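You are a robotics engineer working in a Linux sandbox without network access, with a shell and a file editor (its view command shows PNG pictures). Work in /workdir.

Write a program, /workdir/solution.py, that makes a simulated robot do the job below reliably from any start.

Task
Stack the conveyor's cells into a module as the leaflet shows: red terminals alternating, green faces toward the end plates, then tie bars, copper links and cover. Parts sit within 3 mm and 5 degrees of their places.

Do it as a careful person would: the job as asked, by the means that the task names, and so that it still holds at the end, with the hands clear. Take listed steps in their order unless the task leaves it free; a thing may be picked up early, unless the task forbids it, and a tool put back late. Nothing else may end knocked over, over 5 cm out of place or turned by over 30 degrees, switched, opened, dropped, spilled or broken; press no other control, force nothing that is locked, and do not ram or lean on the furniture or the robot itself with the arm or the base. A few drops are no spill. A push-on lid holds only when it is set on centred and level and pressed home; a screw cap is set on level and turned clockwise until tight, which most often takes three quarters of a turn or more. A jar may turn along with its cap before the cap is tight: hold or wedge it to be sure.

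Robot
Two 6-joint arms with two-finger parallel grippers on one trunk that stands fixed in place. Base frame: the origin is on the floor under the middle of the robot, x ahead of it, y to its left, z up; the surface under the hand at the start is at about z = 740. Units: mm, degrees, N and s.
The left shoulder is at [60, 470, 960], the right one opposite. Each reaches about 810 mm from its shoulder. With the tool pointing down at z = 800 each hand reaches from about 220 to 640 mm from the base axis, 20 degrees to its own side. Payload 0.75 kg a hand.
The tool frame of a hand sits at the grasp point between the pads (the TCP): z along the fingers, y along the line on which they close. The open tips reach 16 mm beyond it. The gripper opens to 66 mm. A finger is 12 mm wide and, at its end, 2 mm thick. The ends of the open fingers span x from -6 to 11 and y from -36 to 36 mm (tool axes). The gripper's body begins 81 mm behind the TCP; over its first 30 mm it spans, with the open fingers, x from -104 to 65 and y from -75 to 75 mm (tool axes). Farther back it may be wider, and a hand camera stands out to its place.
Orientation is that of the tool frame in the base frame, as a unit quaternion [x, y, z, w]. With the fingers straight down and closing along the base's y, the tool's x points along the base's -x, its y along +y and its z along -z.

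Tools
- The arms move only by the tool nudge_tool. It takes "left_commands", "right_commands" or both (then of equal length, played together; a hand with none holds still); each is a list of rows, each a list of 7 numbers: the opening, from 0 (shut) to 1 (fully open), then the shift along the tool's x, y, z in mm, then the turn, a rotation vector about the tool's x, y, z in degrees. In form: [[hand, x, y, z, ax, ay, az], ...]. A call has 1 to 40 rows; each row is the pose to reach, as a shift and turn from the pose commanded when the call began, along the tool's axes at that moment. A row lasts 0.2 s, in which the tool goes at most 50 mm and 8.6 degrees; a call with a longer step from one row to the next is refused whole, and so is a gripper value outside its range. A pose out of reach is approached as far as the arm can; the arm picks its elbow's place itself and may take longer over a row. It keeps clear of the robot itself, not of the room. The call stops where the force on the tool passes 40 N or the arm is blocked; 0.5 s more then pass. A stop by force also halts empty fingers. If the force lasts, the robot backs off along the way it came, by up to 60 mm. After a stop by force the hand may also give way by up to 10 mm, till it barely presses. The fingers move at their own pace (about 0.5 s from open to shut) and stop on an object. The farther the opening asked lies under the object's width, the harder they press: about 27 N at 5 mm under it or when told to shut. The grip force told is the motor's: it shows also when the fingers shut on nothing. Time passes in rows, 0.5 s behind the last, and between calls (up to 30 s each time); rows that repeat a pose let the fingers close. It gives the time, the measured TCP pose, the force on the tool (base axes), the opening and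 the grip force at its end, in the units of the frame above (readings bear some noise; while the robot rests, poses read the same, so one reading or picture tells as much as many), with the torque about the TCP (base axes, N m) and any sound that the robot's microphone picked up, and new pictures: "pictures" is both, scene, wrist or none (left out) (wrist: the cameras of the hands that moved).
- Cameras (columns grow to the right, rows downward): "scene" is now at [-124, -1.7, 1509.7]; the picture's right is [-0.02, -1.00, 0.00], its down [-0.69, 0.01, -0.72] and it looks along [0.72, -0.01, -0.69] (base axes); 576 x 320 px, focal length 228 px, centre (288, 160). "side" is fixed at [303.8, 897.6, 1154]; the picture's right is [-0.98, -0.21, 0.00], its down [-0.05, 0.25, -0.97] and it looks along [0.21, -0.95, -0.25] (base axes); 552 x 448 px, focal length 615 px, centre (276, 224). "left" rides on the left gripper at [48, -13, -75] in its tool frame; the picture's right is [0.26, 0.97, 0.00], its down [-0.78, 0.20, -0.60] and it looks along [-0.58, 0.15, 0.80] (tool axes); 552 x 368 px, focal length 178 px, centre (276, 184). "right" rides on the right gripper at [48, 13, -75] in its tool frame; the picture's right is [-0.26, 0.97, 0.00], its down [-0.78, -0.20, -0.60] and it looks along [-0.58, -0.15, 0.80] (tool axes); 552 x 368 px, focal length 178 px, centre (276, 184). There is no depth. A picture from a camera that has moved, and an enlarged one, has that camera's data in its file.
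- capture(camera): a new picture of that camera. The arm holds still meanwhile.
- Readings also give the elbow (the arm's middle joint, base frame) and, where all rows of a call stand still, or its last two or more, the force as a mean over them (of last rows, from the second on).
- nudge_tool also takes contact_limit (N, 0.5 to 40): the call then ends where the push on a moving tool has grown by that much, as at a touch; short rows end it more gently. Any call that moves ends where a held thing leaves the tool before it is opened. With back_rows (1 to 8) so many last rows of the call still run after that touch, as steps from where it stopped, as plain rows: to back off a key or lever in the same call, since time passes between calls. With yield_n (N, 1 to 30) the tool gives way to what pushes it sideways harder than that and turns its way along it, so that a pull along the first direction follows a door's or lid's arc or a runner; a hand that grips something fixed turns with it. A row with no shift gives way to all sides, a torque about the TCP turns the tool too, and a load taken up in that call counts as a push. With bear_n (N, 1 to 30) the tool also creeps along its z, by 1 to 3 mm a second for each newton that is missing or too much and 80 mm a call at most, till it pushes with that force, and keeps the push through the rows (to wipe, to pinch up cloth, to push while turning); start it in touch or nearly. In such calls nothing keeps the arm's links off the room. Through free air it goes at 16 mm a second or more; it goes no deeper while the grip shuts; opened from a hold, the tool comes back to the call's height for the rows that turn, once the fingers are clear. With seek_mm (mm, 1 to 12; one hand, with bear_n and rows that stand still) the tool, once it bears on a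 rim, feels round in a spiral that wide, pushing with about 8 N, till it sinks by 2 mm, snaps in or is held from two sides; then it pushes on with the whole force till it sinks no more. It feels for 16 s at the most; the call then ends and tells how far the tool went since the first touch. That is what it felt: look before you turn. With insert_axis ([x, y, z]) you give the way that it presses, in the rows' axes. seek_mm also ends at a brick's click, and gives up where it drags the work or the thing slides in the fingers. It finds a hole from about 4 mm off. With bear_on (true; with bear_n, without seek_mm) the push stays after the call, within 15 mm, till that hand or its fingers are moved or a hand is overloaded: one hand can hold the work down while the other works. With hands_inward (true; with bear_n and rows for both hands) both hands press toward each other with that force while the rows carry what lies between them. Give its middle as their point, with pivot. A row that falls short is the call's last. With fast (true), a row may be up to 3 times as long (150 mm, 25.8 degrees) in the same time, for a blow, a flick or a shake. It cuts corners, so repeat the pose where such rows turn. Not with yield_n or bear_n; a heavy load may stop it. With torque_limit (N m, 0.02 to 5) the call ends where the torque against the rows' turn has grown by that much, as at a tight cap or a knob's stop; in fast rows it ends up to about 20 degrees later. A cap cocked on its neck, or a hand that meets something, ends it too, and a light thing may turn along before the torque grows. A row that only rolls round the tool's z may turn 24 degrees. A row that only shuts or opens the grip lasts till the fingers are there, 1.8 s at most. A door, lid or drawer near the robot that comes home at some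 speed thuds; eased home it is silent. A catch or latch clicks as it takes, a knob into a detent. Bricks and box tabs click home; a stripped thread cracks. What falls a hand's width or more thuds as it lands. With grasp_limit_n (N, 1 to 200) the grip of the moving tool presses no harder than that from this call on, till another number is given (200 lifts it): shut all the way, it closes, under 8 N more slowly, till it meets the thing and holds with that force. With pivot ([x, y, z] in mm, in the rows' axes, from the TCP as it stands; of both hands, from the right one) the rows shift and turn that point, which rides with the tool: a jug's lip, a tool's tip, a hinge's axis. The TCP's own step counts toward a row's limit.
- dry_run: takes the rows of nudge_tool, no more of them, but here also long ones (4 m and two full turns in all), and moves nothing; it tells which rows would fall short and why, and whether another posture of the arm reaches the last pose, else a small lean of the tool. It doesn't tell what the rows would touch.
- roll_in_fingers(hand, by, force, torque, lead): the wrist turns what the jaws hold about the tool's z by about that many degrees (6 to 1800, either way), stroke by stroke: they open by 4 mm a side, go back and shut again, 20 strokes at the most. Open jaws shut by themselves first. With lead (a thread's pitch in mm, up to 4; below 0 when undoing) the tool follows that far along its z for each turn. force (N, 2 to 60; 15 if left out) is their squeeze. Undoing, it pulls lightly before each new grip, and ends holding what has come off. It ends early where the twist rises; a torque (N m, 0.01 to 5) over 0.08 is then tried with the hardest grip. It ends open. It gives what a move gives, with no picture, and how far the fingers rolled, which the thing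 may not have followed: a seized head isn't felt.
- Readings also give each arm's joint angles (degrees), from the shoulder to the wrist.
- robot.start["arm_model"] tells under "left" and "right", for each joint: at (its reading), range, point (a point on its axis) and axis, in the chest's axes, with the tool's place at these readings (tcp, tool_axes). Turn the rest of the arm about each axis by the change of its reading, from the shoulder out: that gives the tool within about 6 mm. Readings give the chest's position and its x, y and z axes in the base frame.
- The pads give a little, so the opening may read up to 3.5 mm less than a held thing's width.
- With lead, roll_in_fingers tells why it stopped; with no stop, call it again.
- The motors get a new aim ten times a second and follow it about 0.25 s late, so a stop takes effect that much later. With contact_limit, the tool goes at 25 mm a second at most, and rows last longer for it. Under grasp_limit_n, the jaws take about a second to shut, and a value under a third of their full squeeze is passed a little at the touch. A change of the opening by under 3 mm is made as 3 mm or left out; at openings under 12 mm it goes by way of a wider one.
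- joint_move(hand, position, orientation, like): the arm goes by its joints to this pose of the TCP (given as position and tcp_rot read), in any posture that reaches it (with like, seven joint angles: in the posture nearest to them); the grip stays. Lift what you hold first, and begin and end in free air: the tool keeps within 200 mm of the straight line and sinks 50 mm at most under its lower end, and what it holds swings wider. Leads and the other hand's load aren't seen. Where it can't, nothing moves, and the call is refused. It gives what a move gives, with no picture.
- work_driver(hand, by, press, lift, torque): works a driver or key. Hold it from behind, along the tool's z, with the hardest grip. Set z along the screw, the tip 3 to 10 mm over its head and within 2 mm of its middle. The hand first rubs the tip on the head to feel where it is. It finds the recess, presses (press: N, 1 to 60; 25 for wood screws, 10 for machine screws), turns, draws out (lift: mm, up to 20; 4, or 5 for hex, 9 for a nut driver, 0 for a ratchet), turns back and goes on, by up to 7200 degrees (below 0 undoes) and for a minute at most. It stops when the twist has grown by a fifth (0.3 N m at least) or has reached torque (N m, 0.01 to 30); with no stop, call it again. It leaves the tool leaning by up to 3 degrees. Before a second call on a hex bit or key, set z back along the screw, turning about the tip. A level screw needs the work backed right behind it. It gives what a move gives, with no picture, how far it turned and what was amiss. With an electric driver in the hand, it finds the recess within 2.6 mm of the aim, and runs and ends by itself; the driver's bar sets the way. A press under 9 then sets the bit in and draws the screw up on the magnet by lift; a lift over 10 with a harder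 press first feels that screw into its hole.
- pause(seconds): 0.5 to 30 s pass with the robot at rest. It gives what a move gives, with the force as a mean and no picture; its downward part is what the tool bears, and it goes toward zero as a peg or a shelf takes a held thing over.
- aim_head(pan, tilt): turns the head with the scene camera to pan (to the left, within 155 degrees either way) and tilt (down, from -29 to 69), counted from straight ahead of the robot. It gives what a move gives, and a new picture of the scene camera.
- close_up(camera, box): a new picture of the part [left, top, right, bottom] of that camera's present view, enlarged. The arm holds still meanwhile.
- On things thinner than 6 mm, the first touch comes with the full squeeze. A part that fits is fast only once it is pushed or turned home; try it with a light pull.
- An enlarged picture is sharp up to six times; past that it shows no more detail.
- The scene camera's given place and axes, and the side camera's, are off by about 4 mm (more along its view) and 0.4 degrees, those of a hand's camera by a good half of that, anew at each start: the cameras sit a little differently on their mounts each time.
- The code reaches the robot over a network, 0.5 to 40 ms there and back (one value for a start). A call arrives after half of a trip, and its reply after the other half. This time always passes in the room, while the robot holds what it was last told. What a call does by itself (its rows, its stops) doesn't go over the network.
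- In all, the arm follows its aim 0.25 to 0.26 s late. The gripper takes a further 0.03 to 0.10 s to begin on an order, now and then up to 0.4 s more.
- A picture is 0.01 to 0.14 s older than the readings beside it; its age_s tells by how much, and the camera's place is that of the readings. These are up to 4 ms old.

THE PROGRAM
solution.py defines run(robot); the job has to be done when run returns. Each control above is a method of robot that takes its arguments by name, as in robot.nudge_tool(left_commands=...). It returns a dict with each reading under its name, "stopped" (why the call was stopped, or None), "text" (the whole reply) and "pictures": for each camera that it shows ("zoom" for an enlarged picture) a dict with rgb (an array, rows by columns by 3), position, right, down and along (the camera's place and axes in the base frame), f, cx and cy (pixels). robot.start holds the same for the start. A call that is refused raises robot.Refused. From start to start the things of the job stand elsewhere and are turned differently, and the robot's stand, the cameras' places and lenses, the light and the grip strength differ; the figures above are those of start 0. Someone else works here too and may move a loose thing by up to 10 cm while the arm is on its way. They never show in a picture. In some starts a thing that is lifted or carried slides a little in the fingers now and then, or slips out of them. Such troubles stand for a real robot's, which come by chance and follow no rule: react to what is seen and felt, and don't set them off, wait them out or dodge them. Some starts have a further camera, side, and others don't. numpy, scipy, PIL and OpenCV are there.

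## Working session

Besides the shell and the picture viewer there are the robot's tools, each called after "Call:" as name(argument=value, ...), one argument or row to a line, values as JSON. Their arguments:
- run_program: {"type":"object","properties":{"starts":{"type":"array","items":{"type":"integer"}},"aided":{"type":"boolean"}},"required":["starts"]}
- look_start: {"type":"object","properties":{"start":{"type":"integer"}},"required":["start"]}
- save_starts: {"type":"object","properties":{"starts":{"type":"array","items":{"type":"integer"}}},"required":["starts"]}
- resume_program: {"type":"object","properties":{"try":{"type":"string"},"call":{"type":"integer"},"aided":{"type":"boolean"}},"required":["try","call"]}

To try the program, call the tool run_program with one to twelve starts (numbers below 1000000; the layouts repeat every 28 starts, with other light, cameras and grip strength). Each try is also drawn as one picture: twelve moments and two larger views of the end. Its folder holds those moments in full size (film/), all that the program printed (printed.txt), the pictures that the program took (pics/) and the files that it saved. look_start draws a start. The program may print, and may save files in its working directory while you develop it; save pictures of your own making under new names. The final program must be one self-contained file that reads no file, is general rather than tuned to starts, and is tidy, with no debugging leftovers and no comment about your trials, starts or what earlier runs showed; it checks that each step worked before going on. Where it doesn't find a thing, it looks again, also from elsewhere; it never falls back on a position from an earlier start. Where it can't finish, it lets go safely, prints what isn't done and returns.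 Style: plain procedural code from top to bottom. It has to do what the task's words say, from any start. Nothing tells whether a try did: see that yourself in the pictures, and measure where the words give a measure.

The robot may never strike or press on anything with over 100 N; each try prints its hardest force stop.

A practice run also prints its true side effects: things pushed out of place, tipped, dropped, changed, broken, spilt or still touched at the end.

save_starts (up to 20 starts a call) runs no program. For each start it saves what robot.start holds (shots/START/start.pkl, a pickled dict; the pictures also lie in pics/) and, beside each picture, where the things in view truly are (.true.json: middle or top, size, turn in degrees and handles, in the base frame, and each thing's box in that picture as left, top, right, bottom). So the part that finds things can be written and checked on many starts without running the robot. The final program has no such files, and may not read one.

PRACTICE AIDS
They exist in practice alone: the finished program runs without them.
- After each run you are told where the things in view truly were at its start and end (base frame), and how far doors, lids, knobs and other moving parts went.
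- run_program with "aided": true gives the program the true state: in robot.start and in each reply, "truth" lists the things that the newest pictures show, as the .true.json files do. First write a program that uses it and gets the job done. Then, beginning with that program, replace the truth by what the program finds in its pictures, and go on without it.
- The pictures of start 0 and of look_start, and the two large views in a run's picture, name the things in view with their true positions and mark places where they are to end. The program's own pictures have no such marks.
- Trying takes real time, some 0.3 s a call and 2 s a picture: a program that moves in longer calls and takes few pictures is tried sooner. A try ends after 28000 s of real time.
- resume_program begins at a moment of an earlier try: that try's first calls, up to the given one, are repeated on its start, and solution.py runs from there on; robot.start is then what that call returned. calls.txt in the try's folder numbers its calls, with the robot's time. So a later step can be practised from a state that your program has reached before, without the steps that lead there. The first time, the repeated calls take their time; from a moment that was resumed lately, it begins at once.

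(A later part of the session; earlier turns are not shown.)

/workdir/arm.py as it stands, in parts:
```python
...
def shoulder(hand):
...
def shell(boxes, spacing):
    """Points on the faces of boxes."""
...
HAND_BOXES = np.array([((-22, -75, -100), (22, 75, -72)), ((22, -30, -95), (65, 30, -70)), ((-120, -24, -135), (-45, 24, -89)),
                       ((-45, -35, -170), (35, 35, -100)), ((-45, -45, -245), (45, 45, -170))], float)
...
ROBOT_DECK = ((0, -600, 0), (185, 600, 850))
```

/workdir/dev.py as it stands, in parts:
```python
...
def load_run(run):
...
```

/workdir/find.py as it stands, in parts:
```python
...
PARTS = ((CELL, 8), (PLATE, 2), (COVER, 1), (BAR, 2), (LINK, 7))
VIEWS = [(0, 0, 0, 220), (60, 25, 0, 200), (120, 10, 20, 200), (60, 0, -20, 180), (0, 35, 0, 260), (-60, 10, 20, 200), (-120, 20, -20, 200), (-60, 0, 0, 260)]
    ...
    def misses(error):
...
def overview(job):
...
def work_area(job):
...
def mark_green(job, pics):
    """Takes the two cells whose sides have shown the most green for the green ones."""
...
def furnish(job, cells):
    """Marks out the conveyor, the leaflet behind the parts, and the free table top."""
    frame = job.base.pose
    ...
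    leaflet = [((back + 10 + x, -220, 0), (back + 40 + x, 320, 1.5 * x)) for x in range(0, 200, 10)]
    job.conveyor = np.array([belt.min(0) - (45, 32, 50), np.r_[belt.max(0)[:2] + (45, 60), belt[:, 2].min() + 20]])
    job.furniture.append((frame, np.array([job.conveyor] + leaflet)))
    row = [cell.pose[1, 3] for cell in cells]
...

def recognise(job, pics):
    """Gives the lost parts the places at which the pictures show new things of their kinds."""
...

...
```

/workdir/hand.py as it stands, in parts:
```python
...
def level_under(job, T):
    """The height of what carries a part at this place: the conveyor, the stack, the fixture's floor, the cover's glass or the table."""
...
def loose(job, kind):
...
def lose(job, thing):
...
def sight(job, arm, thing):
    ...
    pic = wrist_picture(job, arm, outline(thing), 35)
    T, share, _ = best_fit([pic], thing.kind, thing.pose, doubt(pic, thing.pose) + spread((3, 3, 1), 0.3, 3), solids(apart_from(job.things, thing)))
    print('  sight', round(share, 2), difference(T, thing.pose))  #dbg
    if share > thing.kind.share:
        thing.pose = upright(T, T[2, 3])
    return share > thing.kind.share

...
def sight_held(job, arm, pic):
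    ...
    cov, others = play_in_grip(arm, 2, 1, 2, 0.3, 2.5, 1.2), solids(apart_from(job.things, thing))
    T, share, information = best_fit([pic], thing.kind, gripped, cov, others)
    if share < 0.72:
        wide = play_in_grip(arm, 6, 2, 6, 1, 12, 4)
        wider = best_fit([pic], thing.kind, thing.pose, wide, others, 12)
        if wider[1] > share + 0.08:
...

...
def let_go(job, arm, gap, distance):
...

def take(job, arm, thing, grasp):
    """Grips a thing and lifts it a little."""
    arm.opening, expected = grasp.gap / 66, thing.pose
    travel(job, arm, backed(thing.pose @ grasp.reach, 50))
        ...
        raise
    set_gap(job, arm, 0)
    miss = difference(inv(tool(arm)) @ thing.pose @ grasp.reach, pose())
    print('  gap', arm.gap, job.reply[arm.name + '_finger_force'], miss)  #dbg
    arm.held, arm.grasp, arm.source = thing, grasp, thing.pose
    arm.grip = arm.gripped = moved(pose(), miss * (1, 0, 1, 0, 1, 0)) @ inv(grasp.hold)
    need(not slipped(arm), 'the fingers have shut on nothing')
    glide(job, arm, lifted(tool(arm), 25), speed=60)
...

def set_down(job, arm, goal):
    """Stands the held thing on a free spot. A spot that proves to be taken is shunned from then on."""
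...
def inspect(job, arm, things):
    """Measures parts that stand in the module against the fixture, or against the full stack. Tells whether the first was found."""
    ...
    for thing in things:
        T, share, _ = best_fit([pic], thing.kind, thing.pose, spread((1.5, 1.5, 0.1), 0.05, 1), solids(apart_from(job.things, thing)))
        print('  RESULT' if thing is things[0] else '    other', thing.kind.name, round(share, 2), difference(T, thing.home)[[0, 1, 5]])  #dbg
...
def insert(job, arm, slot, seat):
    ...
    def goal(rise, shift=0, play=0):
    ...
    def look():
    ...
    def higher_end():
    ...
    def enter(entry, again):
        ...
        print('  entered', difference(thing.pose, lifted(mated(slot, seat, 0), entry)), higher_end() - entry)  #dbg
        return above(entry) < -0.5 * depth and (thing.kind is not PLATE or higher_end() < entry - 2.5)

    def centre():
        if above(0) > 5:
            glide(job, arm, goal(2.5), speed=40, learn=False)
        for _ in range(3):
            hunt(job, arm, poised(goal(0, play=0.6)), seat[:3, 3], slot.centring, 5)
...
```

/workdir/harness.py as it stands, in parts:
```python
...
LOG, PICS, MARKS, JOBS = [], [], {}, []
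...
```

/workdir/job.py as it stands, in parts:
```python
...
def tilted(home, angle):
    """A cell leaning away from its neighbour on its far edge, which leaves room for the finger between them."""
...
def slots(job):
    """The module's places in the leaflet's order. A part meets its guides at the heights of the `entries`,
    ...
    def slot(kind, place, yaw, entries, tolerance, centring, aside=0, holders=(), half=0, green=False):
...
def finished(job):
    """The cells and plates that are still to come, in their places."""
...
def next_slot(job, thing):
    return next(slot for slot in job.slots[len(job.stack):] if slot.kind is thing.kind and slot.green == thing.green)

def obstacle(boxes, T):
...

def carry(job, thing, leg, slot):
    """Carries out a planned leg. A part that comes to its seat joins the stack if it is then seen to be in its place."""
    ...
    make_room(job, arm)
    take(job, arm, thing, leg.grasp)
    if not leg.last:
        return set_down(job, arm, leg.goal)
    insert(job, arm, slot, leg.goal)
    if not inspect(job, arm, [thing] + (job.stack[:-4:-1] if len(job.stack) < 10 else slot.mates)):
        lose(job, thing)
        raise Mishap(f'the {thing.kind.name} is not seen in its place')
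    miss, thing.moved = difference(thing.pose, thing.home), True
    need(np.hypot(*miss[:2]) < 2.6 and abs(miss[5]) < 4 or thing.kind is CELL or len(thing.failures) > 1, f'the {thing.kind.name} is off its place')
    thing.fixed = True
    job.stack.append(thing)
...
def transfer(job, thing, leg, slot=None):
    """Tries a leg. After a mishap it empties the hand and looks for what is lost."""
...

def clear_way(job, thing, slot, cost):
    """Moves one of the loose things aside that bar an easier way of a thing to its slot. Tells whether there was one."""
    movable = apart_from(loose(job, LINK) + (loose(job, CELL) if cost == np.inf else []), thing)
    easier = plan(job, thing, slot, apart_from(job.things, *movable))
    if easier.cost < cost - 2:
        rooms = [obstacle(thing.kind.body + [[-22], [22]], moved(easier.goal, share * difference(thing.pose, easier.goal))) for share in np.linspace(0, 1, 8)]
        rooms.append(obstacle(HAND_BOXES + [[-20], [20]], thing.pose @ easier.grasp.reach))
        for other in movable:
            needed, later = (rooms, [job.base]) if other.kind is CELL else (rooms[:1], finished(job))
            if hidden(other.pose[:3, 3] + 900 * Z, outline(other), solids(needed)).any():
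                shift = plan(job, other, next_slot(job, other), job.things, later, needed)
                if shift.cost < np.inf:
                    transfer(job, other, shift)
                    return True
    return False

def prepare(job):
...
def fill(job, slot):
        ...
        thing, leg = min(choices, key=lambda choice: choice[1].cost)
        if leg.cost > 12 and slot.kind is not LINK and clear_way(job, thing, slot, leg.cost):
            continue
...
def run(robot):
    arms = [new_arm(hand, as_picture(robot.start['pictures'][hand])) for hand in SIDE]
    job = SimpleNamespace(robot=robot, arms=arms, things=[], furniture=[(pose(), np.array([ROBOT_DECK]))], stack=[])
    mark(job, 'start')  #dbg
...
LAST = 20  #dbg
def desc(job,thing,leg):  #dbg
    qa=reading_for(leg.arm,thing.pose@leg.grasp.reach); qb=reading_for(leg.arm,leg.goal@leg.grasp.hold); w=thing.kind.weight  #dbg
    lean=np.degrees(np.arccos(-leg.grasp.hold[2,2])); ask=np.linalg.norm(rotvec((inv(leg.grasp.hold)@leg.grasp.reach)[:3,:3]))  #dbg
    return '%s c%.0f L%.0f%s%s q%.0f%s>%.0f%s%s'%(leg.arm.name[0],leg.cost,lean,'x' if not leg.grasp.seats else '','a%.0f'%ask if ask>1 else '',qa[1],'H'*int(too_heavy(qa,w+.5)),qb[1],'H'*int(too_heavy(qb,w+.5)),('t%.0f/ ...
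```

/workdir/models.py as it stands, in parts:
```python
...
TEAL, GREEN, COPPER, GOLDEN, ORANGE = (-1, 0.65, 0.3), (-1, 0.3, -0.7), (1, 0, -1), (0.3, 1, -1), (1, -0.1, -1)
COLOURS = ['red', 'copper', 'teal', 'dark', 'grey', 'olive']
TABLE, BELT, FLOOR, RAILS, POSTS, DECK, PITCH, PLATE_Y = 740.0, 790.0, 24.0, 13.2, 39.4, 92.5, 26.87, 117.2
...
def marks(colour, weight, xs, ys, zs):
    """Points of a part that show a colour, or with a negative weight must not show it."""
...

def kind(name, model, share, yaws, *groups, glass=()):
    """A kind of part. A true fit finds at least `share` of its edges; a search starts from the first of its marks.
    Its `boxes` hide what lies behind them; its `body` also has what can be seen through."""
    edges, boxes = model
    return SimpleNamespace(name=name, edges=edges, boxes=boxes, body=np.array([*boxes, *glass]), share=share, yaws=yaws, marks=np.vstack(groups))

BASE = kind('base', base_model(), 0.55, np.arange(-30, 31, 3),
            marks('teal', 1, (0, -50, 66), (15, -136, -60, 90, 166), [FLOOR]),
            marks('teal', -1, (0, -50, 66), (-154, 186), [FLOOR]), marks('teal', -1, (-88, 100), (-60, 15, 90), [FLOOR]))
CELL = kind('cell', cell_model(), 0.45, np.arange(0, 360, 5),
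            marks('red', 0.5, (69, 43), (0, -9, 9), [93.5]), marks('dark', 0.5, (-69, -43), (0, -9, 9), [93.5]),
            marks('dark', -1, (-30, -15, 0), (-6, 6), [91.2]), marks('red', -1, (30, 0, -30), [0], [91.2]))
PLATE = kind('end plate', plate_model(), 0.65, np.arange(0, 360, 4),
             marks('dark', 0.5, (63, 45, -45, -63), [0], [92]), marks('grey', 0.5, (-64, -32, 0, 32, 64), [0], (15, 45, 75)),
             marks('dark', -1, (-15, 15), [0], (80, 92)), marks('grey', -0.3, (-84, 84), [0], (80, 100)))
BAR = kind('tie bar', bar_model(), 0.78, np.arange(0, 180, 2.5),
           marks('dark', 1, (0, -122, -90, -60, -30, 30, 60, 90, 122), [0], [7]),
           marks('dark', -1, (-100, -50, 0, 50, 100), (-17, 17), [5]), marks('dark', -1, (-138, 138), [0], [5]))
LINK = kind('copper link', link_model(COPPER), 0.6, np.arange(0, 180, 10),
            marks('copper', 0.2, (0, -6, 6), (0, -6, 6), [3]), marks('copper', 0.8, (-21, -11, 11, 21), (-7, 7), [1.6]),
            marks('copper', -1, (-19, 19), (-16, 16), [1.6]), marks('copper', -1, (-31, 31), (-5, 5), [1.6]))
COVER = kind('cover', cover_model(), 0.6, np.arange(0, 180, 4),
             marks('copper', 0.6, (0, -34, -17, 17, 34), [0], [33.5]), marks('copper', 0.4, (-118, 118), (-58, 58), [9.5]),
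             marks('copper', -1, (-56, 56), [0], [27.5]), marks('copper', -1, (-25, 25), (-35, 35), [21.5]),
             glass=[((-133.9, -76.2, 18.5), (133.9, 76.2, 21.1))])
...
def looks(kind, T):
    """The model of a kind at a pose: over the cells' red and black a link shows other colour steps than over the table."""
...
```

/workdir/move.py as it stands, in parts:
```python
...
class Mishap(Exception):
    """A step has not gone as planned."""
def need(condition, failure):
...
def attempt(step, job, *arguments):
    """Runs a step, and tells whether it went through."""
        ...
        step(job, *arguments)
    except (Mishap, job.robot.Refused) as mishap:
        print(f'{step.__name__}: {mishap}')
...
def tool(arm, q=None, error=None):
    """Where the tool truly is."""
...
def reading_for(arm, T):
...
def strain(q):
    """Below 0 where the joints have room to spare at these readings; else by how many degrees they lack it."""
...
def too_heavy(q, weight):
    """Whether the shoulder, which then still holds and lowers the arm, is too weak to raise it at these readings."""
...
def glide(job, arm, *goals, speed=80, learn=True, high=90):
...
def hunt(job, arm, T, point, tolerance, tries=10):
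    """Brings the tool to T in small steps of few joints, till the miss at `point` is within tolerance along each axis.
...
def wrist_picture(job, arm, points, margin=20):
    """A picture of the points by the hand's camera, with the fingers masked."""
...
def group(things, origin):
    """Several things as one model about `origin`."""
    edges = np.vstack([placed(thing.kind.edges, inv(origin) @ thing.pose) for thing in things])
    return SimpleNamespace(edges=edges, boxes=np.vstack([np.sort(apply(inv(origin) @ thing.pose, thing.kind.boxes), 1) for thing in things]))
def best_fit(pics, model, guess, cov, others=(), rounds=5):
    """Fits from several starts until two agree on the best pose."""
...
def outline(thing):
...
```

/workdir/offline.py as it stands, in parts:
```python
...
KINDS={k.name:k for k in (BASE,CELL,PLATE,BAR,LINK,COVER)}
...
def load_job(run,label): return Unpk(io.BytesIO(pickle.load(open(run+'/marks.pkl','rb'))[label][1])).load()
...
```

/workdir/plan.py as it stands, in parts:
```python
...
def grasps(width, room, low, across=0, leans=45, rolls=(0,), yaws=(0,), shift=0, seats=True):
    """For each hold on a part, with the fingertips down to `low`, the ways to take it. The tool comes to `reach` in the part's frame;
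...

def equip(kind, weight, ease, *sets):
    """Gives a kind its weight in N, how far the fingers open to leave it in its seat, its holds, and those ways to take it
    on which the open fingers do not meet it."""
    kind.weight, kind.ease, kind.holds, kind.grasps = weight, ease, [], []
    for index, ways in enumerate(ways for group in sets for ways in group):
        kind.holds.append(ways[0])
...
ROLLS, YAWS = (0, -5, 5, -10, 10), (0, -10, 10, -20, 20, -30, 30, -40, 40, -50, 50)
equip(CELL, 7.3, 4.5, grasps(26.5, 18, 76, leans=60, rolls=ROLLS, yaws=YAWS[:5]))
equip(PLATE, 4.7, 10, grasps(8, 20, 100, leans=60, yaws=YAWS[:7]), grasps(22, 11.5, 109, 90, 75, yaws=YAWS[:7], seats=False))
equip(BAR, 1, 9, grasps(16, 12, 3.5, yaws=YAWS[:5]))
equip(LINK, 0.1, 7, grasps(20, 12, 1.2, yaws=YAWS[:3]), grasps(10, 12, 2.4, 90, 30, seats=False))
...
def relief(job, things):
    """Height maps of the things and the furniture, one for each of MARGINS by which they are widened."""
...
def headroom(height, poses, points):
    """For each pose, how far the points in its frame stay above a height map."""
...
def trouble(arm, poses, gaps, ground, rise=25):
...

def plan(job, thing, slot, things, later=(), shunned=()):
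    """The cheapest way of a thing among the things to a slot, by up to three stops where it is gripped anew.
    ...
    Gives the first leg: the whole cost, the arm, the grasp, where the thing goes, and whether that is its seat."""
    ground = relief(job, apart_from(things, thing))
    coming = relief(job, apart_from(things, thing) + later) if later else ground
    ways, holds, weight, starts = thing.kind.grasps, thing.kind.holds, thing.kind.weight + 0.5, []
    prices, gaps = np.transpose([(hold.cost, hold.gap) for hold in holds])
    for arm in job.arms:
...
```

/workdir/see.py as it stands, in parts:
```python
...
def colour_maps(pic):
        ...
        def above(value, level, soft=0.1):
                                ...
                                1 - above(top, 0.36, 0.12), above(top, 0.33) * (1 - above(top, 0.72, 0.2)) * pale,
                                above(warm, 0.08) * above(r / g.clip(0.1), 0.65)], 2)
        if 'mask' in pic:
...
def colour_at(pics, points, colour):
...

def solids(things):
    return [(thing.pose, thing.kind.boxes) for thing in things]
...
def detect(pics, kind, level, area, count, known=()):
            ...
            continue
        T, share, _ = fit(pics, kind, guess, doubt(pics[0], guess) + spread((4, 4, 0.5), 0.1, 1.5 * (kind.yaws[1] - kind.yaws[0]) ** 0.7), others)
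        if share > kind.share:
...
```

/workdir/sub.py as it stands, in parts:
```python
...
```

View /workdir/tmp/m.png

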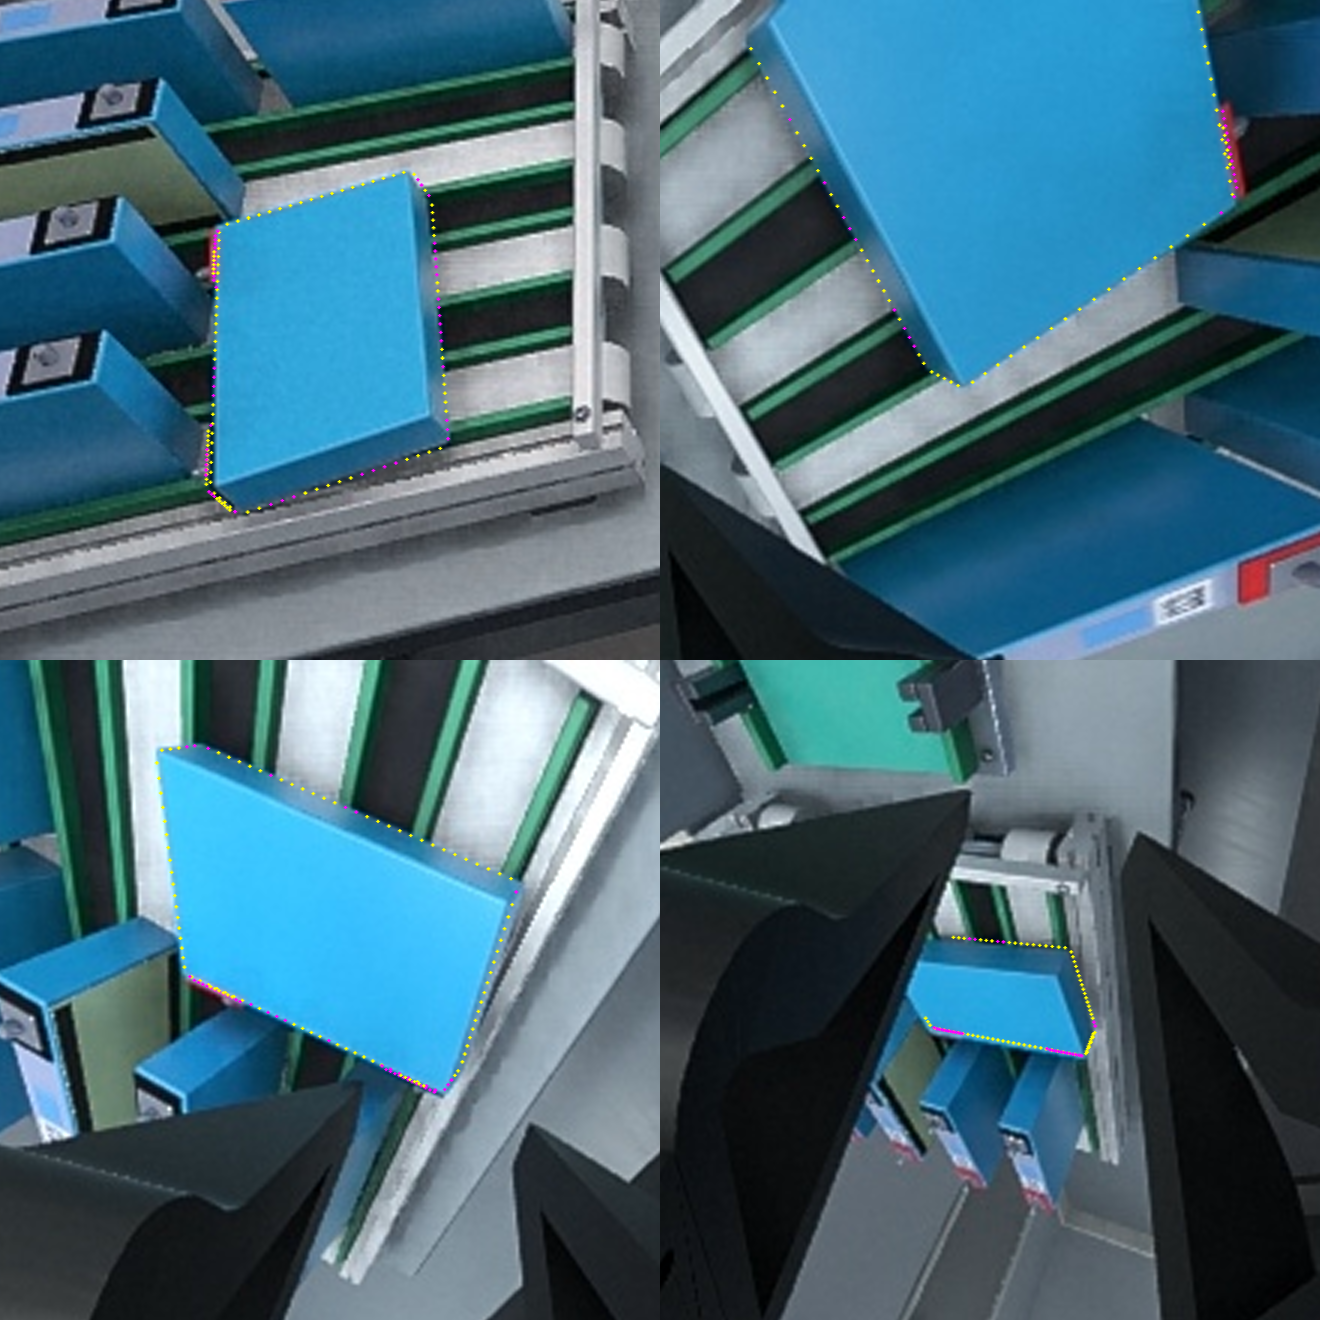

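```bash
cd /workdir && python3 - <<'E'
from sub import sub
sub('models.py',
("COLOURS = ['red', 'copper', 'teal', 'dark', 'grey', 'olive']","COLOURS = ['red', 'copper', 'teal', 'dark', 'grey', 'olive', 'blue', 'dim']"),
('''def kind(name, model, share, yaws, *groups, glass=()):
    """A kind of part. A true fit finds at least `share` of its edges; a search starts from the first of its marks.
    Its `boxes` hide what lies behind them; its `body` also has what can be seen through."""
    edges, boxes = model
    return SimpleNamespace(name=name, edges=edges, boxes=boxes, body=np.array([*boxes, *glass]), share=share, yaws=yaws, marks=np.vstack(groups))''',
'''def kind(name, model, share, yaws, skin, *groups, glass=()):
    """A kind of part. A true fit finds at least `share` of its edges; a search starts from the first of its marks.
    Its `boxes` hide what lies behind them, the first in the colours of its `skin`; its `body` also has what can be seen through."""
    edges, boxes = model
    return SimpleNamespace(name=name, edges=edges, boxes=boxes, body=np.array([*boxes, *glass]), share=share, yaws=yaws,
                           skin=[COLOURS.index(colour) for colour in skin], marks=np.vstack(groups))'''),
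("np.arange(-30, 31, 3),","np.arange(-30, 31, 3), ['teal'],"),("np.arange(0, 360, 5),","np.arange(0, 360, 5), ['blue', 'olive', 'red'],"),
("np.arange(0, 360, 4),","np.arange(0, 360, 4), ['dim'],"),("np.arange(0, 180, 2.5),","np.arange(0, 180, 2.5), ['dark'],"),
("np.arange(0, 180, 10),","np.arange(0, 180, 10), ['copper'],"),("np.arange(0, 180, 4),","np.arange(0, 180, 4), ['copper'],"))
sub('see.py',
("above(r / g.clip(0.1), 0.65)], 2)","above(r / g.clip(0.1), 0.65), above((b - r) / top, 0.3) * above(-warm, 0.05), 1 - above(top, 0.78, 0.2)], 2)"),
('''def solids(things):''','''def lean_of(T):
    return np.degrees(np.arccos(min(T[2, 2], 1)))

def tipped(kind, T, angle):
    """A pose tipped by an angle over one of the long edges of the foot."""
    edge = np.copysign(kind.boxes[0, 1, 1], -angle) * Y
    return T @ pose(edge, turn(angle * X)) @ pose(-edge)

def solids(things):'''))
s=open('see.py').read()
s+='''
def trace(pics, kind, guess, others):
    """The poses, each with its merit, that a thing has which may lie far from the guess and be tilted."""
    cov, results = spread((28, 28, 5), 5, 16), []
    inner = np.array(list(product(*np.linspace(*kind.boxes[0], 6)[1:-1].T)))
    for draw in np.random.default_rng(2).normal(size=(8, 6)) * np.sqrt(np.diag(cov)) * np.linspace(0, 1.4, 8)[:, None]:
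        T = fit(pics, kind, moved(guess, draw), cov, others)[0]
        T, share, _ = fit(pics, kind, T, spread(3, 2), others)
        points = apply(T, inner)
        shown = np.max([colour_at(pics, points, colour) for colour in kind.skin], 0)[~hidden(pics[0]['pose'][:3, 3], points, others)]
        results.append((share * min(shown.sum() / (0.75 * len(shown) + 8), 1) - 0.0004 * np.linalg.norm((T - guess)[:3, 3]), T))
    return results
'''
open('see.py','w').write(s)
E
cat > a30.py <<'E'
"""near fits of lost things: true and false merits"""
from offline import *
import sys
def best(job,pics,kind,G,others):
    out=[]
    for angle in (0,90,-90) if kind in (CELL,PLATE) else (0,):
        g=tipped(kind,G,angle); m,T=max(trace(pics,kind,g,others),key=lambda r:r[0]); out.append((m,angle,T,g))
    return out
if sys.argv[1]=='true':
  for run,label,groups in (('runs/029_start13','s4',((237,238,239),(241,),(243,),(247,),(261,),(263,))),('runs/030_start39','p',((119,120,121),(123,),(125,),(129,),(145,)))):
    job=load_job(run,label); LOG,P=load_run(run); thing=job.lost[0]
    for cs in groups:
        pics=[p for p in P if p['call'] in cs]; others=[(T,KINDS[n].boxes) for n,T in pics[0]['things']]; t=time.time()
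        print(cs,[(a,round(m,2),difference(T,g)[[0,1,2]].round().tolist()) for m,a,T,g in best(job,pics,thing.kind,upright(thing.pose,level_under(job,thing.pose)),others)],round(time.time()-t,1))
else:
  rng=np.random.default_rng(0); res={}
  for run in ('runs/029_start13','runs/031_start2'):
    job=load_job(run,'s0'); LOG,P=load_run(run)
    S=[p for p in P if p['tag']=='scene'][1:4]; S=[{**p,'things':[(t.kind.name,t.pose) for t in job.things]} for p in S]
    W=[p for p in P if p['tag']!='scene' and p['f']<230 and not p['held']]
    for n in range(110):
        kind=(CELL,PLATE,BAR,LINK,COVER)[n%5]
        pics=[S[rng.integers(3)]] if n%10<5 else [W[rng.integers(len(W))]]
        pt=on_level(pics[0],rng.uniform(.2,.7,2)*pics[0]['rgb'].shape[1::-1],760)
        if not(200<pt[0]<750 and abs(pt[1])<750): continue
        G=pose(pt,turn(rng.uniform(0,360)*Z)); G=upright(G,level_under(job,G)); th=[(KINDS[k],T) for k,T in pics[0]['things']]
        for m,a,T,g in best(job,pics,kind,G,[(T,k.boxes) for k,T in th]):
            if not any(k is kind and same(kind,U,T) for k,U in th): res.setdefault((kind.name,a!=0),[]).append((round(m,2),run[5:],pics[0]['call'],T[:3,3].round().tolist()))
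  for k,v in res.items(): print(k,len(v),sorted(v)[::-1][:3])
E
(python3 a30.py true > tmp/o0.txt 2>&1 & python3 a30.py false > tmp/o1.txt 2>&1; wait); cat tmp/o0.txt tmp/o1.txt
```

```text
(237, 238, 239) [(0, np.float64(0.28), [-9.0, 26.0, 9.0]), (90, np.float64(0.18), [-34.0, 30.0, 14.0]), (-90, np.float64(0.69), [0.0, -6.0, 1.0])] 8.7
(241,) [(0, np.float64(0.1), [-22.0, 15.0, 16.0]), (90, np.float64(0.14), [-15.0, 46.0, -1.0]), (-90, np.float64(0.23), [15.0, -3.0, -4.0])] 2.5
(243,) [(0, np.float64(0.25), [-7.0, 20.0, 13.0]), (90, np.float64(0.15), [-11.0, 43.0, 1.0]), (-90, np.float64(0.67), [-1.0, -7.0, 1.0])] 4.4
(247,) [(0, np.float64(-0.0), [3.0, 0.0, -0.0]), (90, np.float64(-0.0), [-3.0, 4.0, -7.0]), (-90, np.float64(0.0), [0.0, 0.0, 0.0])] 1.0
(261,) [(0, np.float64(0.42), [-13.0, 25.0, 3.0]), (90, np.float64(0.38), [-5.0, 106.0, 4.0]), (-90, np.float64(0.66), [-1.0, -8.0, 2.0])] 4.6
(263,) [(0, np.float64(0.38), [-17.0, 79.0, 8.0]), (90, np.float64(0.37), [2.0, 103.0, 5.0]), (-90, np.float64(0.62), [-2.0, -4.0, -2.0])] 3.6
(119, 120, 121) [(0, np.float64(0.91), [-11.0, 15.0, -0.0]), (90, np.float64(0.64), [-40.0, 16.0, 2.0]), (-90, np.float64(0.35), [-25.0, -74.0, -4.0])] 11.1
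(123,) [(0, np.float64(0.0), [-10.0, -71.0, -6.0]), (90, np.float64(0.01), [15.0, -27.0, 1.0]), (-90, np.float64(-0.01), [-2.0, -23.0, -0.0])] 1.4
(125,) [(0, np.float64(0.85), [-21.0, 19.0, 5.0]), (90, np.float64(0.53), [-35.0, -42.0, -2.0]), (-90, np.float64(0.42), [69.0, 31.0, 8.0])] 4.7
(129,) [(0, np.float64(0.39), [-24.0, 13.0, 1.0]), (90, np.float64(0.15), [-20.0, 69.0, -1.0]), (-90, np.float64(0.26), [-2.0, 113.0, 13.0])] 4.3
(145,) [(0, np.float64(0.83), [-9.0, 11.0, 1.0]), (90, np.float64(0.4), [-12.0, 115.0, -3.0]), (-90, np.float64(0.2), [28.0, -2.0, -9.0])] 4.3
('cell', False) 31 [(np.float64(0.27), '029_start13', 388, [433.0, 344.0, 793.0]), (np.float64(0.27), '029_start13', 7, [368.0, 313.0, 802.0]), (np.float64(0.13), '029_start13', 8, [744.0, -43.0, 744.0])]
('cell', True) 67 [(np.float64(0.3), '031_start2', 17, [450.0, 195.0, 800.0]), (np.float64(0.24), '029_start13', 8, [727.0, -32.0, 753.0]), (np.float64(0.18), '031_start2', 9, [614.0, -561.0, 782.0])]
('end plate', False) 32 [(np.float64(0.53), '029_start13', 8, [504.0, 201.0, 779.0]), (np.float64(0.52), '031_start2', 9, [576.0, -369.0, 771.0]), (np.float64(0.41), '031_start2', 8, [576.0, -445.0, 747.0])]
('end plate', True) 66 [(np.float64(0.49), '031_start2', 9, [542.0, -375.0, 774.0]), (np.float64(0.49), '031_start2', 7, [399.0, 318.0, 806.0]), (np.float64(0.45), '029_start13', 11, [497.0, 365.0, 802.0])]
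('copper link', False) 38 [(np.float64(0.53), '029_start13', 424, [609.0, -274.0, 772.0]), (np.float64(0.42), '031_start2', 9, [638.0, -635.0, 767.0]), (np.float64(0.17), '029_start13', 9, [647.0, -373.0, 766.0])]
('cover', False) 27 [(np.float64(0.05), '031_start2', 8, [521.0, -476.0, 744.0]), (np.float64(0.04), '031_start2', 46, [738.0, -439.0, 741.0]), (np.float64(0.01), '029_start13', 9, [529.0, -315.0, 736.0])]
('tie bar', False) 33 [(np.float64(0.78), '031_start2', 17, [365.0, 177.0, 787.0]), (np.float64(0.75), '029_start13', 267, [511.0, 275.0, 807.0]), (np.float64(0.73), '031_start2', 17, [521.0, 153.0, 783.0])]
```

```bash
cd /workdir && python3 - <<'E'
from sub import sub
s=open('see.py').read(); s=s[:s.index('\ndef trace(')]
s+='''
def trace(pics, kind, guess, play, others):
    """The poses, each with its merit, of a thing that may lie far from the guess, and higher or tilted by the play."""
    cov, results = spread((28, 28, play), play, 16), []
    inner = np.array(list(product(*np.linspace(*kind.boxes[0], 6)[1:-1].T)))
    for draw in np.random.default_rng(2).normal(size=(8, 6)) * np.sqrt(np.diag(cov)) * np.linspace(0, 1.4, 8)[:, None]:
        T = fit(pics, looks(kind, guess), moved(guess, draw), cov, others)[0]
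        T, share, _ = fit(pics, looks(kind, guess), T, spread((3, 3, play / 2), play / 2, 2), others)
        points = apply(T, inner)
        shown = np.max([colour_at(pics, points, colour) for colour in kind.skin], 0)[~hidden(pics[0]['pose'][:3, 3], points, others)]
        results.append((share * min(shown.sum() / (0.75 * len(shown) + 8), 1) - np.linalg.norm((T - guess)[:3, 3]) / 2500, T))
    return results
'''
open('see.py','w').write(s)
sub('see.py',("        T, share, _ = fit(pics, kind, guess, doubt(","        T, share, _ = fit(pics, looks(kind, guess), guess, doubt("))
sub('move.py',("placed(thing.kind.edges, inv(origin)","placed(looks(thing.kind, thing.pose).edges, inv(origin)"),
("except (Mishap, job.robot.Refused) as","except (Mishap, job.robot.Refused, np.linalg.LinAlgError) as"))
sub('plan.py',
('''def equip(kind, weight, ease, *sets):
    """Gives a kind its weight in N, how far the fingers open to leave it in its seat, its holds, and those ways to take it
    on which the open fingers do not meet it."""
    kind.weight, kind.ease, kind.holds, kind.grasps = weight, ease, [], []
''','''def equip(kind, weight, ease, *sets, hinges=()):
    """Gives a kind its weight in N, how far the fingers open to leave it in its seat, its holds, those ways to take it
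    on which the open fingers do not meet it, and the pinches by which it is stood up again if it has toppled."""
    kind.weight, kind.ease, kind.holds, kind.grasps = weight, ease, [], []
    kind.hinges = [SimpleNamespace(**vars(ways[0]), index=~index) for index, ways in enumerate(ways for group in hinges for ways in group)]
'''),
("leans=60, rolls=ROLLS, yaws=YAWS[:5]))","leans=60, rolls=ROLLS, yaws=YAWS[:5]), hinges=[grasps(5.8, 14, 96, 90, 75, shift=x) for x in (-56, 56)])"),
("yaws=YAWS[:7], seats=False))\nequip(BAR","yaws=YAWS[:7], seats=False),\n      hinges=[grasps(22, 11.5, 107, 90, 75)])\nequip(BAR"),
('''def plan(job, thing, slot, things, later=(), shunned=()):''','''def rising(thing):
    """The poses through which a toppled thing is tipped back onto its foot."""
    angle = np.degrees(np.arctan2(*thing.pose[2, 1:3]))
    foot = thing.pose @ inv(tipped(thing.kind, pose(), angle))
    return np.array([tipped(thing.kind, foot, part) for part in np.linspace(angle, 0, 10)])

def swing(stages, hold, slip):
    """The tool's poses for the stages of a rising thing, which meanwhile turns between the pads by `slip` degrees."""
    touch = apply(hold, (0, 0, 12))
    return stages @ pose(touch, turn(np.outer(np.linspace(0, slip, len(stages)), X))) @ pose(-touch) @ hold

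def plan_rise(job, thing, ground):
    """The easiest way to stand a toppled thing up again, as a leg of a plan."""
    stages, best = rising(thing), SimpleNamespace(cost=np.inf)
    crowded = headroom(ground[0], stages[-1:], shell(thing.kind.body, 12))[0] < -30
    for arm, way, slip in product(job.arms, thing.kind.hinges, range(-60, 61, 15)):
        poses = swing(stages, way.hold, slip)
        q = reading_for(arm, poses)
        if strain(q).max() < 0 and np.abs(np.diff(q, axis=0)).max() < 40 and poses[-1, 2, 2] < -0.25:
            cost = 8 + 20 * crowded + trouble(arm, poses, np.full(len(poses), way.gap), ground).max() + (slip / 30) ** 2 + poses[0, 2, 2] * 2 + 2
            cost += 10 * (too_heavy(q[1:], thing.kind.weight / 2) & (np.diff(q[:, 1]) < 0)).mean() + 3 * thing.failures.count((arm.name, way.index))
            if cost < best.cost:
                best = SimpleNamespace(cost=cost, arm=arm, grasp=way, goal=stages[-1], last=False, slip=slip)
    return best

def plan(job, thing, slot, things, later=(), shunned=()):'''),
('''    ground = relief(job, apart_from(things, thing))
    coming =''','''    ground = relief(job, apart_from(things, thing))
    if lean_of(thing.pose) > 40 and not any(arm.held is thing for arm in job.arms):
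        return plan_rise(job, thing, ground)
    coming ='''))
sub('hand.py',
('''    T, share, _ = best_fit([pic], thing.kind, thing.pose, doubt(pic, thing.pose) + spread((3, 3, 1), 0.3, 3), solids(apart_from(job.things, thing)))
    print('  sight', round(share, 2), difference(T, thing.pose))  #dbg
    if share > thing.kind.share:
        thing.pose = upright(T, T[2, 3])
    return share > thing.kind.share''',
'''    cov = doubt(pic, thing.pose) + (spread(4, 3) if lean_of(thing.pose) > 1 else spread((3, 3, 1), 0.3, 3))
    T, share, _ = best_fit([pic], looks(thing.kind, thing.pose), thing.pose, cov, solids(apart_from(job.things, thing)))
    print('  sight', round(share, 2), difference(T, thing.pose))  #dbg
    if share <= max(thing.kind.share, 0.55):
        job.misses.append(part(thing.kind, thing.pose))
        return False
    thing.pose = T if lean_of(T) > 2 else upright(T, T[2, 3])
    return True'''),
("best_fit([pic], thing.kind, gripped, cov, others)","best_fit([pic], looks(thing.kind, gripped), gripped, cov, others)"),
("best_fit([pic], thing.kind, thing.pose, wide,","best_fit([pic], looks(thing.kind, gripped), thing.pose, wide,"),
("best_fit([pic], thing.kind, thing.pose, spread((1.5, 1.5, 0.1)","best_fit([pic], looks(thing.kind, thing.pose), thing.pose, spread((1.5, 1.5, 0.1)"),
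('''def take(job, arm, thing, grasp):
    """Grips a thing and lifts it a little."""
''','''def pinch(job, arm, thing, grasp):
    """Brings the open fingers round a thing and shuts them."""
'''),
('''    set_gap(job, arm, 0)
    miss =''','''    set_gap(job, arm, 0)

def take(job, arm, thing, grasp):
    """Grips a thing and lifts it a little."""
    pinch(job, arm, thing, grasp)
    miss ='''),
('''def set_down(job, arm, goal):''','''def stand_up(job, arm, thing, grasp, slip):
    """Tips a toppled thing back onto its foot, and leaves it to be looked for."""
    pinch(job, arm, thing, grasp)
    stages = rising(thing)
    thing.pose, thing.moved = stages[-1], True
    print('  gap', arm.gap, difference(tool(arm), stages[0] @ grasp.hold))  #dbg
    lose(job, thing)
    try:
        need(arm.gap > grasp.width - 3, 'the fingers have shut on nothing')
        poses = swing(stages, grasp.hold, slip)
        glide(job, arm, *poses[1:], speed=50, learn=False)
        hunt(job, arm, poses[-1], apply(poses[-1], (0, 0, 12)), (2, 2, 1.5, 3, 3, 3), 4)
        wrist_picture(job, arm, outline(thing)); print('  swung', arm.gap)  #dbg
    finally:
        let_go(job, arm, grasp.gap, 30)

def set_down(job, arm, goal):'''),
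("higher_end() < entry - 2.5)","higher_end() < entry - 4)"),
('''        if above(0) > 5:
            glide(job, arm, goal(2.5), speed=40, learn=False)
''','''        for rise in np.arange(2.5, above(0) - 2.5, 11)[::-1]:
            glide(job, arm, goal(rise), speed=40, learn=False)
            if above(rise) > 6:
                print('  JAM', rise, above(rise))  #dbg
                look()
                return False
'''))
sub('find.py',
('''    job.conveyor = np.array([belt.min(0) - (45, 32, 50), np.r_[belt.max(0)[:2] + (45, 60), belt[:, 2].min() + 20]])
    job.furniture.append((frame, np.array([job.conveyor] + leaflet)))''',
'''    lo, hi = job.conveyor = np.array([belt.min(0) - (45, 32, 50), np.r_[belt.max(0)[:2] + (45, 60), belt[:, 2].min() + 8]])
    job.furniture.append((frame, np.array([job.conveyor, (lo, (hi[0], lo[1] + 28, hi[2] + 12))] + leaflet)))'''),
("Marks out the conveyor, the leaflet","Marks out the conveyor with its end stop, the leaflet"))
s=open('find.py').read(); s=s[:s.index('def recognise(')]
s+='''def discredit(job, kind, T):
    """What the merit of a find loses because a close look has shown no such thing there."""
    return 0.2 * sum(miss.kind is kind and np.linalg.norm((miss.pose - T)[:3, 3]) < 12 for miss in job.misses)

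def regain(job, thing, T):
    print('FOUND', thing.kind.name, T[:3, 3], round(lean_of(T)), difference(T, thing.pose))  #dbg
    thing.pose, thing.merit, job.things, job.lost = T, 1, job.things + [thing], apart_from(job.lost, thing)

def track_down(job, pics, thing):
    """Looks for a lost thing round its last place: standing level or tilted or, if it is tall, toppled to either side."""
    kind, below = thing.kind, upright(thing.pose, level_under(job, thing.pose))
    for play, angles in (0.3, [0]), (5, [0, -90, 90] if kind.hinges else [0]):
        finds = [(merit - discredit(job, kind, T), T) for angle in angles for merit, T in trace(pics, kind, tipped(kind, below, angle), play, solids(job.things))
                 if not any(other.kind is kind and same(kind, other.pose, T) for other in job.things)]
        merit, T = max(finds, key=lambda find: find[0], default=(0, None))
        print('  trace', play, round(merit, 2))  #dbg
        if merit > (kind.share + 0.08 if play > 1 else max(kind.share + 0.08, 0.72)):
            return regain(job, thing, T if lean_of(T) > 2 else upright(T, T[2, 3]))

def recognise(job, pics):
    """Gives the lost parts the places at which the pictures show new things of their kinds."""
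    for thing in job.lost:
        if thing.merit:
            track_down(job, pics, thing)
    for (kind, _), level in product(PARTS, (TABLE, BELT, TABLE + FLOOR, TABLE + FLOOR + 95)):
        count = sum(thing.kind is kind for thing in job.lost)
        for new in detect(pics, kind, level, work_area(job), count + 1, job.things) if count else ():
            lost = [thing for thing in job.lost if thing.kind is kind]
            if lost and abs(level_under(job, new.pose) - level) < 5 and new.merit - discredit(job, kind, new.pose) > 0.9 * kind.share:
                regain(job, min(lost, key=lambda thing: np.linalg.norm(thing.pose[:2, 3] - new.pose[:2, 3])), new.pose)
    mark_green(job, pics)

def search(job):
    """Looks for lost parts and for the green faces: by the scene camera, then by the hands' cameras from several sides."""
    job.searched = True
    for arm in job.arms:
        attempt(park, job, arm)
    recognise(job, overview(job))
    places = apply(job.base.pose, list(product((200, -100), (-350, -100, 150, 400), [0])))
    hint = upright(job.lost[-1].pose, TABLE)[:3, 3] if job.lost else job.lanes[:, :3, 3].mean(0)
    for view, middle in product(VIEWS[::2], sorted([hint, *places], key=lambda place: np.linalg.norm(place - hint))):
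        arm = min(job.arms, key=lambda arm: np.linalg.norm(shoulder(arm.name) - middle))
        if (job.lost or job.greens < 2) and attempt(view_from, job, arm, middle, *view[:3], 300):
            recognise(job, [wrist_picture(job, arm, middle[None], 600)])
'''
open('find.py','w').write(s)
sub('job.py',
('''    return next(slot for slot in job.slots[len(job.stack):] if''','''    return next(slot for slot in job.slots[len(job.stack):] + job.slots if'''),
('''def carry(job, thing, leg, slot):''','''def at_home(thing):
    miss = difference(thing.pose, thing.home)
    return np.hypot(*miss[:2]) < 2.7 and abs(miss[5]) < 4

def check(job, arm, thing, slot):
    """Makes sure that a part is in its place, by a second look if the first leaves doubt. One that can't be bettered stays."""
    things, thing.moved = [thing] + (job.stack[:-4:-1] if len(job.stack) < 10 else slot.mates), True
    seen = inspect(job, arm, things)
    if not (seen and at_home(thing)) and attempt(view_from, job, arm, thing.home[:3, 3], 0, 10, 0, 200):
        thing.pose = thing.home
        seen = inspect(job, arm, things)
    if not seen:
        lose(job, thing)
        raise Mishap(f'the {thing.kind.name} is not seen in its place')
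    need(at_home(thing) or thing.kind is CELL or len(thing.failures) > 1 or plan(job, thing, slot, job.things).cost > 15,
         f'the {thing.kind.name} is off its place')

def carry(job, thing, leg, slot):'''),
('''    take(job, arm, thing, leg.grasp)
''','''    if leg.grasp.index < 0:
        return stand_up(job, arm, thing, leg.grasp, leg.slip)
    take(job, arm, thing, leg.grasp)
'''),
('''    if not inspect(job, arm, [thing] + (job.stack[:-4:-1] if len(job.stack) < 10 else slot.mates)):
        lose(job, thing)
        raise Mishap(f'the {thing.kind.name} is not seen in its place')
    miss, thing.moved = difference(thing.pose, thing.home), True
    need(np.hypot(*miss[:2]) < 2.6 and abs(miss[5]) < 4 or thing.kind is CELL or len(thing.failures) > 1, f'the {thing.kind.name} is off its place')
''','''    check(job, arm, thing, slot)
'''),
('''def clear_way(job, thing, slot, cost):
    """Moves one of the loose things aside that bar an easier way of a thing to its slot. Tells whether there was one."""
    movable = apart_from(loose(job, LINK) + (loose(job, CELL) if cost == np.inf else []), thing)
    easier = plan(job, thing, slot, apart_from(job.things, *movable))
    if easier.cost < cost - 2:
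        rooms = [obstacle(thing.kind.body + [[-22], [22]], moved(easier.goal, share * difference(thing.pose, easier.goal))) for share in np.linspace(0, 1, 8)]
        rooms.append(obstacle(HAND_BOXES + [[-20], [20]], thing.pose @ easier.grasp.reach))
        for other in movable:
            needed, later = (rooms, [job.base]) if other.kind is CELL else (rooms[:1], finished(job))
            if hidden(other.pose[:3, 3] + 900 * Z, outline(other), solids(needed)).any():
                shift = plan(job, other, next_slot(job, other), job.things, later, needed)
                if shift.cost < np.inf:
                    transfer(job, other, shift)
                    return True
    return False
''','''def move_aside(job, thing, rooms):
    """Moves a loose thing away if it reaches into one of the rooms. Tells whether it went about that."""
    if not hidden(thing.pose[:3, 3] + 900 * Z, outline(thing), solids(rooms)).any():
        return False
    leg = plan(job, thing, next_slot(job, thing), job.things, [job.base] + ([] if thing.kind is CELL else finished(job)), rooms)
    if leg.cost < np.inf:
        transfer(job, thing, leg)
    return leg.cost < np.inf

def clear_way(job, thing, slot, cost):
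    """Moves one of the loose things aside that lie in a slot, or that bar an easier way of a thing to it. Tells whether there was one."""
    others = [other for other in apart_from(job.things, thing) if not other.fixed]
    if any(move_aside(job, other, [obstacle(thing.kind.body + [[-8], [8]], slot.seats[0])]) for other in others):
        return True
    movable = [other for other in others if other.kind is LINK or other.kind is CELL and cost == np.inf]
    if cost < 12 or thing.kind is LINK or (easier := plan(job, thing, slot, apart_from(job.things, *movable))).cost >= cost - 2:
        return False
    rooms = [obstacle(thing.kind.body + [[-22], [22]], moved(easier.goal, share * difference(thing.pose, easier.goal))) for share in np.linspace(0, 1, 8)]
    rooms += [obstacle(boxes + [[-20], [20]], thing.pose @ easier.grasp.reach) for boxes in (HAND_BOXES, np.array([((0, -20, -70), (0, 20, 0))]))]
    return any(move_aside(job, other, rooms if other.kind is CELL else rooms[:1]) for other in movable)
'''),
("        if leg.cost > 12 and slot.kind is not LINK and clear_way(job, thing, slot, leg.cost):","        if clear_way(job, thing, slot, leg.cost):"),
("furniture=[(pose(), np.array([ROBOT_DECK]))], stack=[])","furniture=[(pose(), np.array([ROBOT_DECK]))], stack=[], misses=[])"),
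("def desc(job,thing,leg):  #dbg\n","def desc(job,thing,leg):  #dbg\n    if leg.grasp.index<0: return 'RISE %s c%.0f h%d slip %d'%(leg.arm.name[0],leg.cost,leg.grasp.index,leg.slip)  #dbg\n"))
E
cat sim.py | head -120; cat build.py
```

```text
"""kinematic simulation of go_on on surveyed states: sim.py start[:seed]..."""
import sys, os, contextlib, traceback
from offline import *
import job as J, find as F, hand as H, plan as PL, move as M
from a12b import torque
MODS=(J,F,H,PL,M)
def patch(name,f):
    for m in MODS:
        if hasattr(m,name): setattr(m,name,f)
def state(s,rng):
    for pre,label in (('027','seen'),('025','seen'),('022','end'),('024','s0')):
        if os.path.exists('runs/%s_start%s'%(pre,s)):
            job=load_job('runs/%s_start%s'%(pre,s),label); break
    for t in job.things:
        t.failures=[]; t.moved=False; t.green=bool(t.green)
        if t.kind is CELL: t.pose[2,3]=BELT
    job.robot=SimpleNamespace(Refused=KeyboardInterrupt); job.lost=[]; job.searched=True; job.greens=2; job.slots=slots(job); job.stack=[]
    job.conveyor=job.furniture[0][1][0]; job.furniture.append((pose(),np.array([ROBOT_DECK])))
    cells=loose(job,CELL); row = [cell.pose[1, 3] for cell in cells]
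    lanes = [cell.pose @ pose((x, 0, 0), turn(yaw * Z)) for cell in cells for x in range(-75, 76, 25) for yaw in (0, 180)]
    job.lanes = np.array([lane for lane in lanes if min(row) - 5 < lane[1, 3] < max(row) + 5])
    if pre=='022': job.table[0,0]=-193
    for a in job.arms:
        a.error=rng.normal(size=15)*np.r_[.7,.6,.6,1.6,1,1.6,0,0,0,0,0,0,4,4,2]; a.true=SAG+PLAY*rng.normal(size=6)*0.4; a.limit=rng.uniform(11.4,12.2)
        a.offset=pose(); a.q=reading_for(a,park_pose(a)); a.parked=True; a.held=None; a.gap=66; a.bias=SAG.copy(); a.adrift=False
    job.floor=None; job.rng=rng; job.calls=0; job.rows=0; job.worst=99; job.reply={'left_force':0,'right_force':0,'left_finger_force':0,'right_finger_force':0}
    return job
def note(job,reply=None):
    for arm in job.arms:
        if arm.held: arm.held.pose=tool(arm)@arm.grip
def send(job,arm,commands):
    commands=np.array(commands); noise=job.rng.normal(size=6)*JITTER*0.8; job.calls+=1+len(commands)//40; job.rows+=len(commands); path=[]
    sag=centres(SimpleNamespace(**{**vars(arm),'bias':arm.true}),commands)-commands
    for c,s in zip(commands,sag):
        q=np.clip(arm.q,c-s+noise-PLAY,c-s+noise+PLAY)
        if q[1]<arm.q[1] and torque(q*[1,0,1,1,1,1]+[0,arm.q[1],0,0,0,0],load(arm))>arm.limit: q[1]=arm.q[1]
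        if arm.held and job.floor is not None:
            below=job.floor-(tool(arm,q)@arm.grip)[2,3]
            if below>0: q[1]+=below/slopes(arm)[2,1]
        arm.q=q; path.append(q)
    if strain(np.array(path)).max()>6: print('STRAIN',np.array(path)[strain(np.array(path)).argmax()].round())
    if len(commands)>12 and job.floor is None:
        height=relief(job,apart_from(job.things,arm.held))[0]; T=tool(arm,np.array(path))
        room=headroom(height,T,np.vstack([HAND_POINTS,finger_points(arm.gap)[::2]]))
        if arm.held: room=np.minimum(room,headroom(height,T,apply(arm.grip,shell(arm.held.kind.body,20))))
        if room[3:-4].min()<0: print('HIT',room.round().tolist())
    note(job)
def jump(job,arm,q): arm.q=q.copy(); arm.adrift=False; return True
def set_gap(job,arm,gap): arm.opening=gap/66; arm.gap=gap if gap else job.width; job.calls+=1
def sight(job,arm,thing): arm.gap=arm.opening*66; thing.pose=moved(thing.pose,job.rng.normal(size=6)*(1.2,1.2,0.3,0,0,0.3)); return True
def sight_held(job,arm,pic):
    if job.rng.random()<0.05: arm.grip=inv(tool(arm))@lifted(arm.held.pose,-4); note(job)
    return True
real=dict(take=H.take,lower=H.lower,insert=H.insert)
def take(job,arm,thing,grasp): job.width=grasp.width; job.floor=None; arm.gap=grasp.gap; real['take'](job,arm,thing,grasp)
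def lower(job,arm,goal):
    job.floor=goal[2,3]
    try: return real['lower'](job,arm,goal)
    finally: job.floor=None
def sight_module(job,arm,mates,points): job.floor=job.seat
def insert(job,arm,slot,seat):
    job.seat=seat[2,3]
    try: real['insert'](job,arm,slot,seat)
    finally: job.floor=None
def search(job):
    job.searched=True
    for t in job.lost: t.pose=upright(t.pose,level_under(job,t.pose))
    job.things+=job.lost; job.lost=[]
for n,f in dict(note=note,send=send,jump=jump,set_gap=set_gap,sight=sight,sight_held=sight_held,take=take,lower=lower,insert=insert,sight_module=sight_module,
                search=search,inspect=lambda *a:True,wrist_picture=lambda *a:None).items(): patch(n,f)
J.LAST=20
if __name__=='__main__':
  for arg in sys.argv[1:]:
    s,seed=(arg+':0').split(':')[:2]; job=state(s,np.random.default_rng(int(seed)*100+int(s)))
    t0=time.time(); buf=io.StringIO(); LOG.clear()
    with contextlib.redirect_stdout(buf):
        try: J.go_on(job)
        except Exception: traceback.print_exc(file=buf); print('EXC')
    open('tmp/sim%s.txt'%arg,'w').write(buf.getvalue()); out=[]; n_=0
    for l in buf.getvalue().splitlines():
        if l.startswith('PLAN'):
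            n_+=1; w=l.split(); n='C' if 'cell' in l else 'P' if 'plate' in l else 'B' if 'bar' in l else 'K' if 'link' in l else 'V'; last=n+':'+' '.join(w[1:5])
            if int(w[2][1:])>19: out.append(last)
        elif l.startswith(('NO','Not','EXC','carry:','set_down:','park:','give_up','lower:','HIT','STRAIN')): out.append('<%s> %s'%(last,l[:50]))
    print('**',arg,'%.0fs'%(time.time()-t0),len(job.stack),'legs',n_,'calls',job.calls,' | '.join(out)[:900],flush=True)
"""build.py [-final] [-resume runs/NNN_startS label] files...  -> solution.py"""
import sys,re,pickle,base64,zlib
args=sys.argv[1:]; final='-final' in args; args=[a for a in args if a!='-final']; state=''
if '-resume' in args:
    i=args.index('-resume'); run,label=args[i+1:i+3]; del args[i:i+3]
    marks=pickle.load(open(run+'/marks.pkl','rb')); calls,blob=marks[label]
    state='RESUME=(%d,%r)\n'%(calls,base64.b64encode(zlib.compress(blob))); print('resume at call',calls)
out=[]
for f in args:
    lines=[l for l in open(f) if not re.match(r'from (vis|arm|models|body|see|move|plan|task|hand|find|job) import',l)]
    out.append(''.join(l for l in lines if not(final and '#dbg' in l)))
if not final: out.append((state or 'RESUME=None\n')+open('harness.py').read())
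open('solution.py','w').write('\n'.join(out))
```

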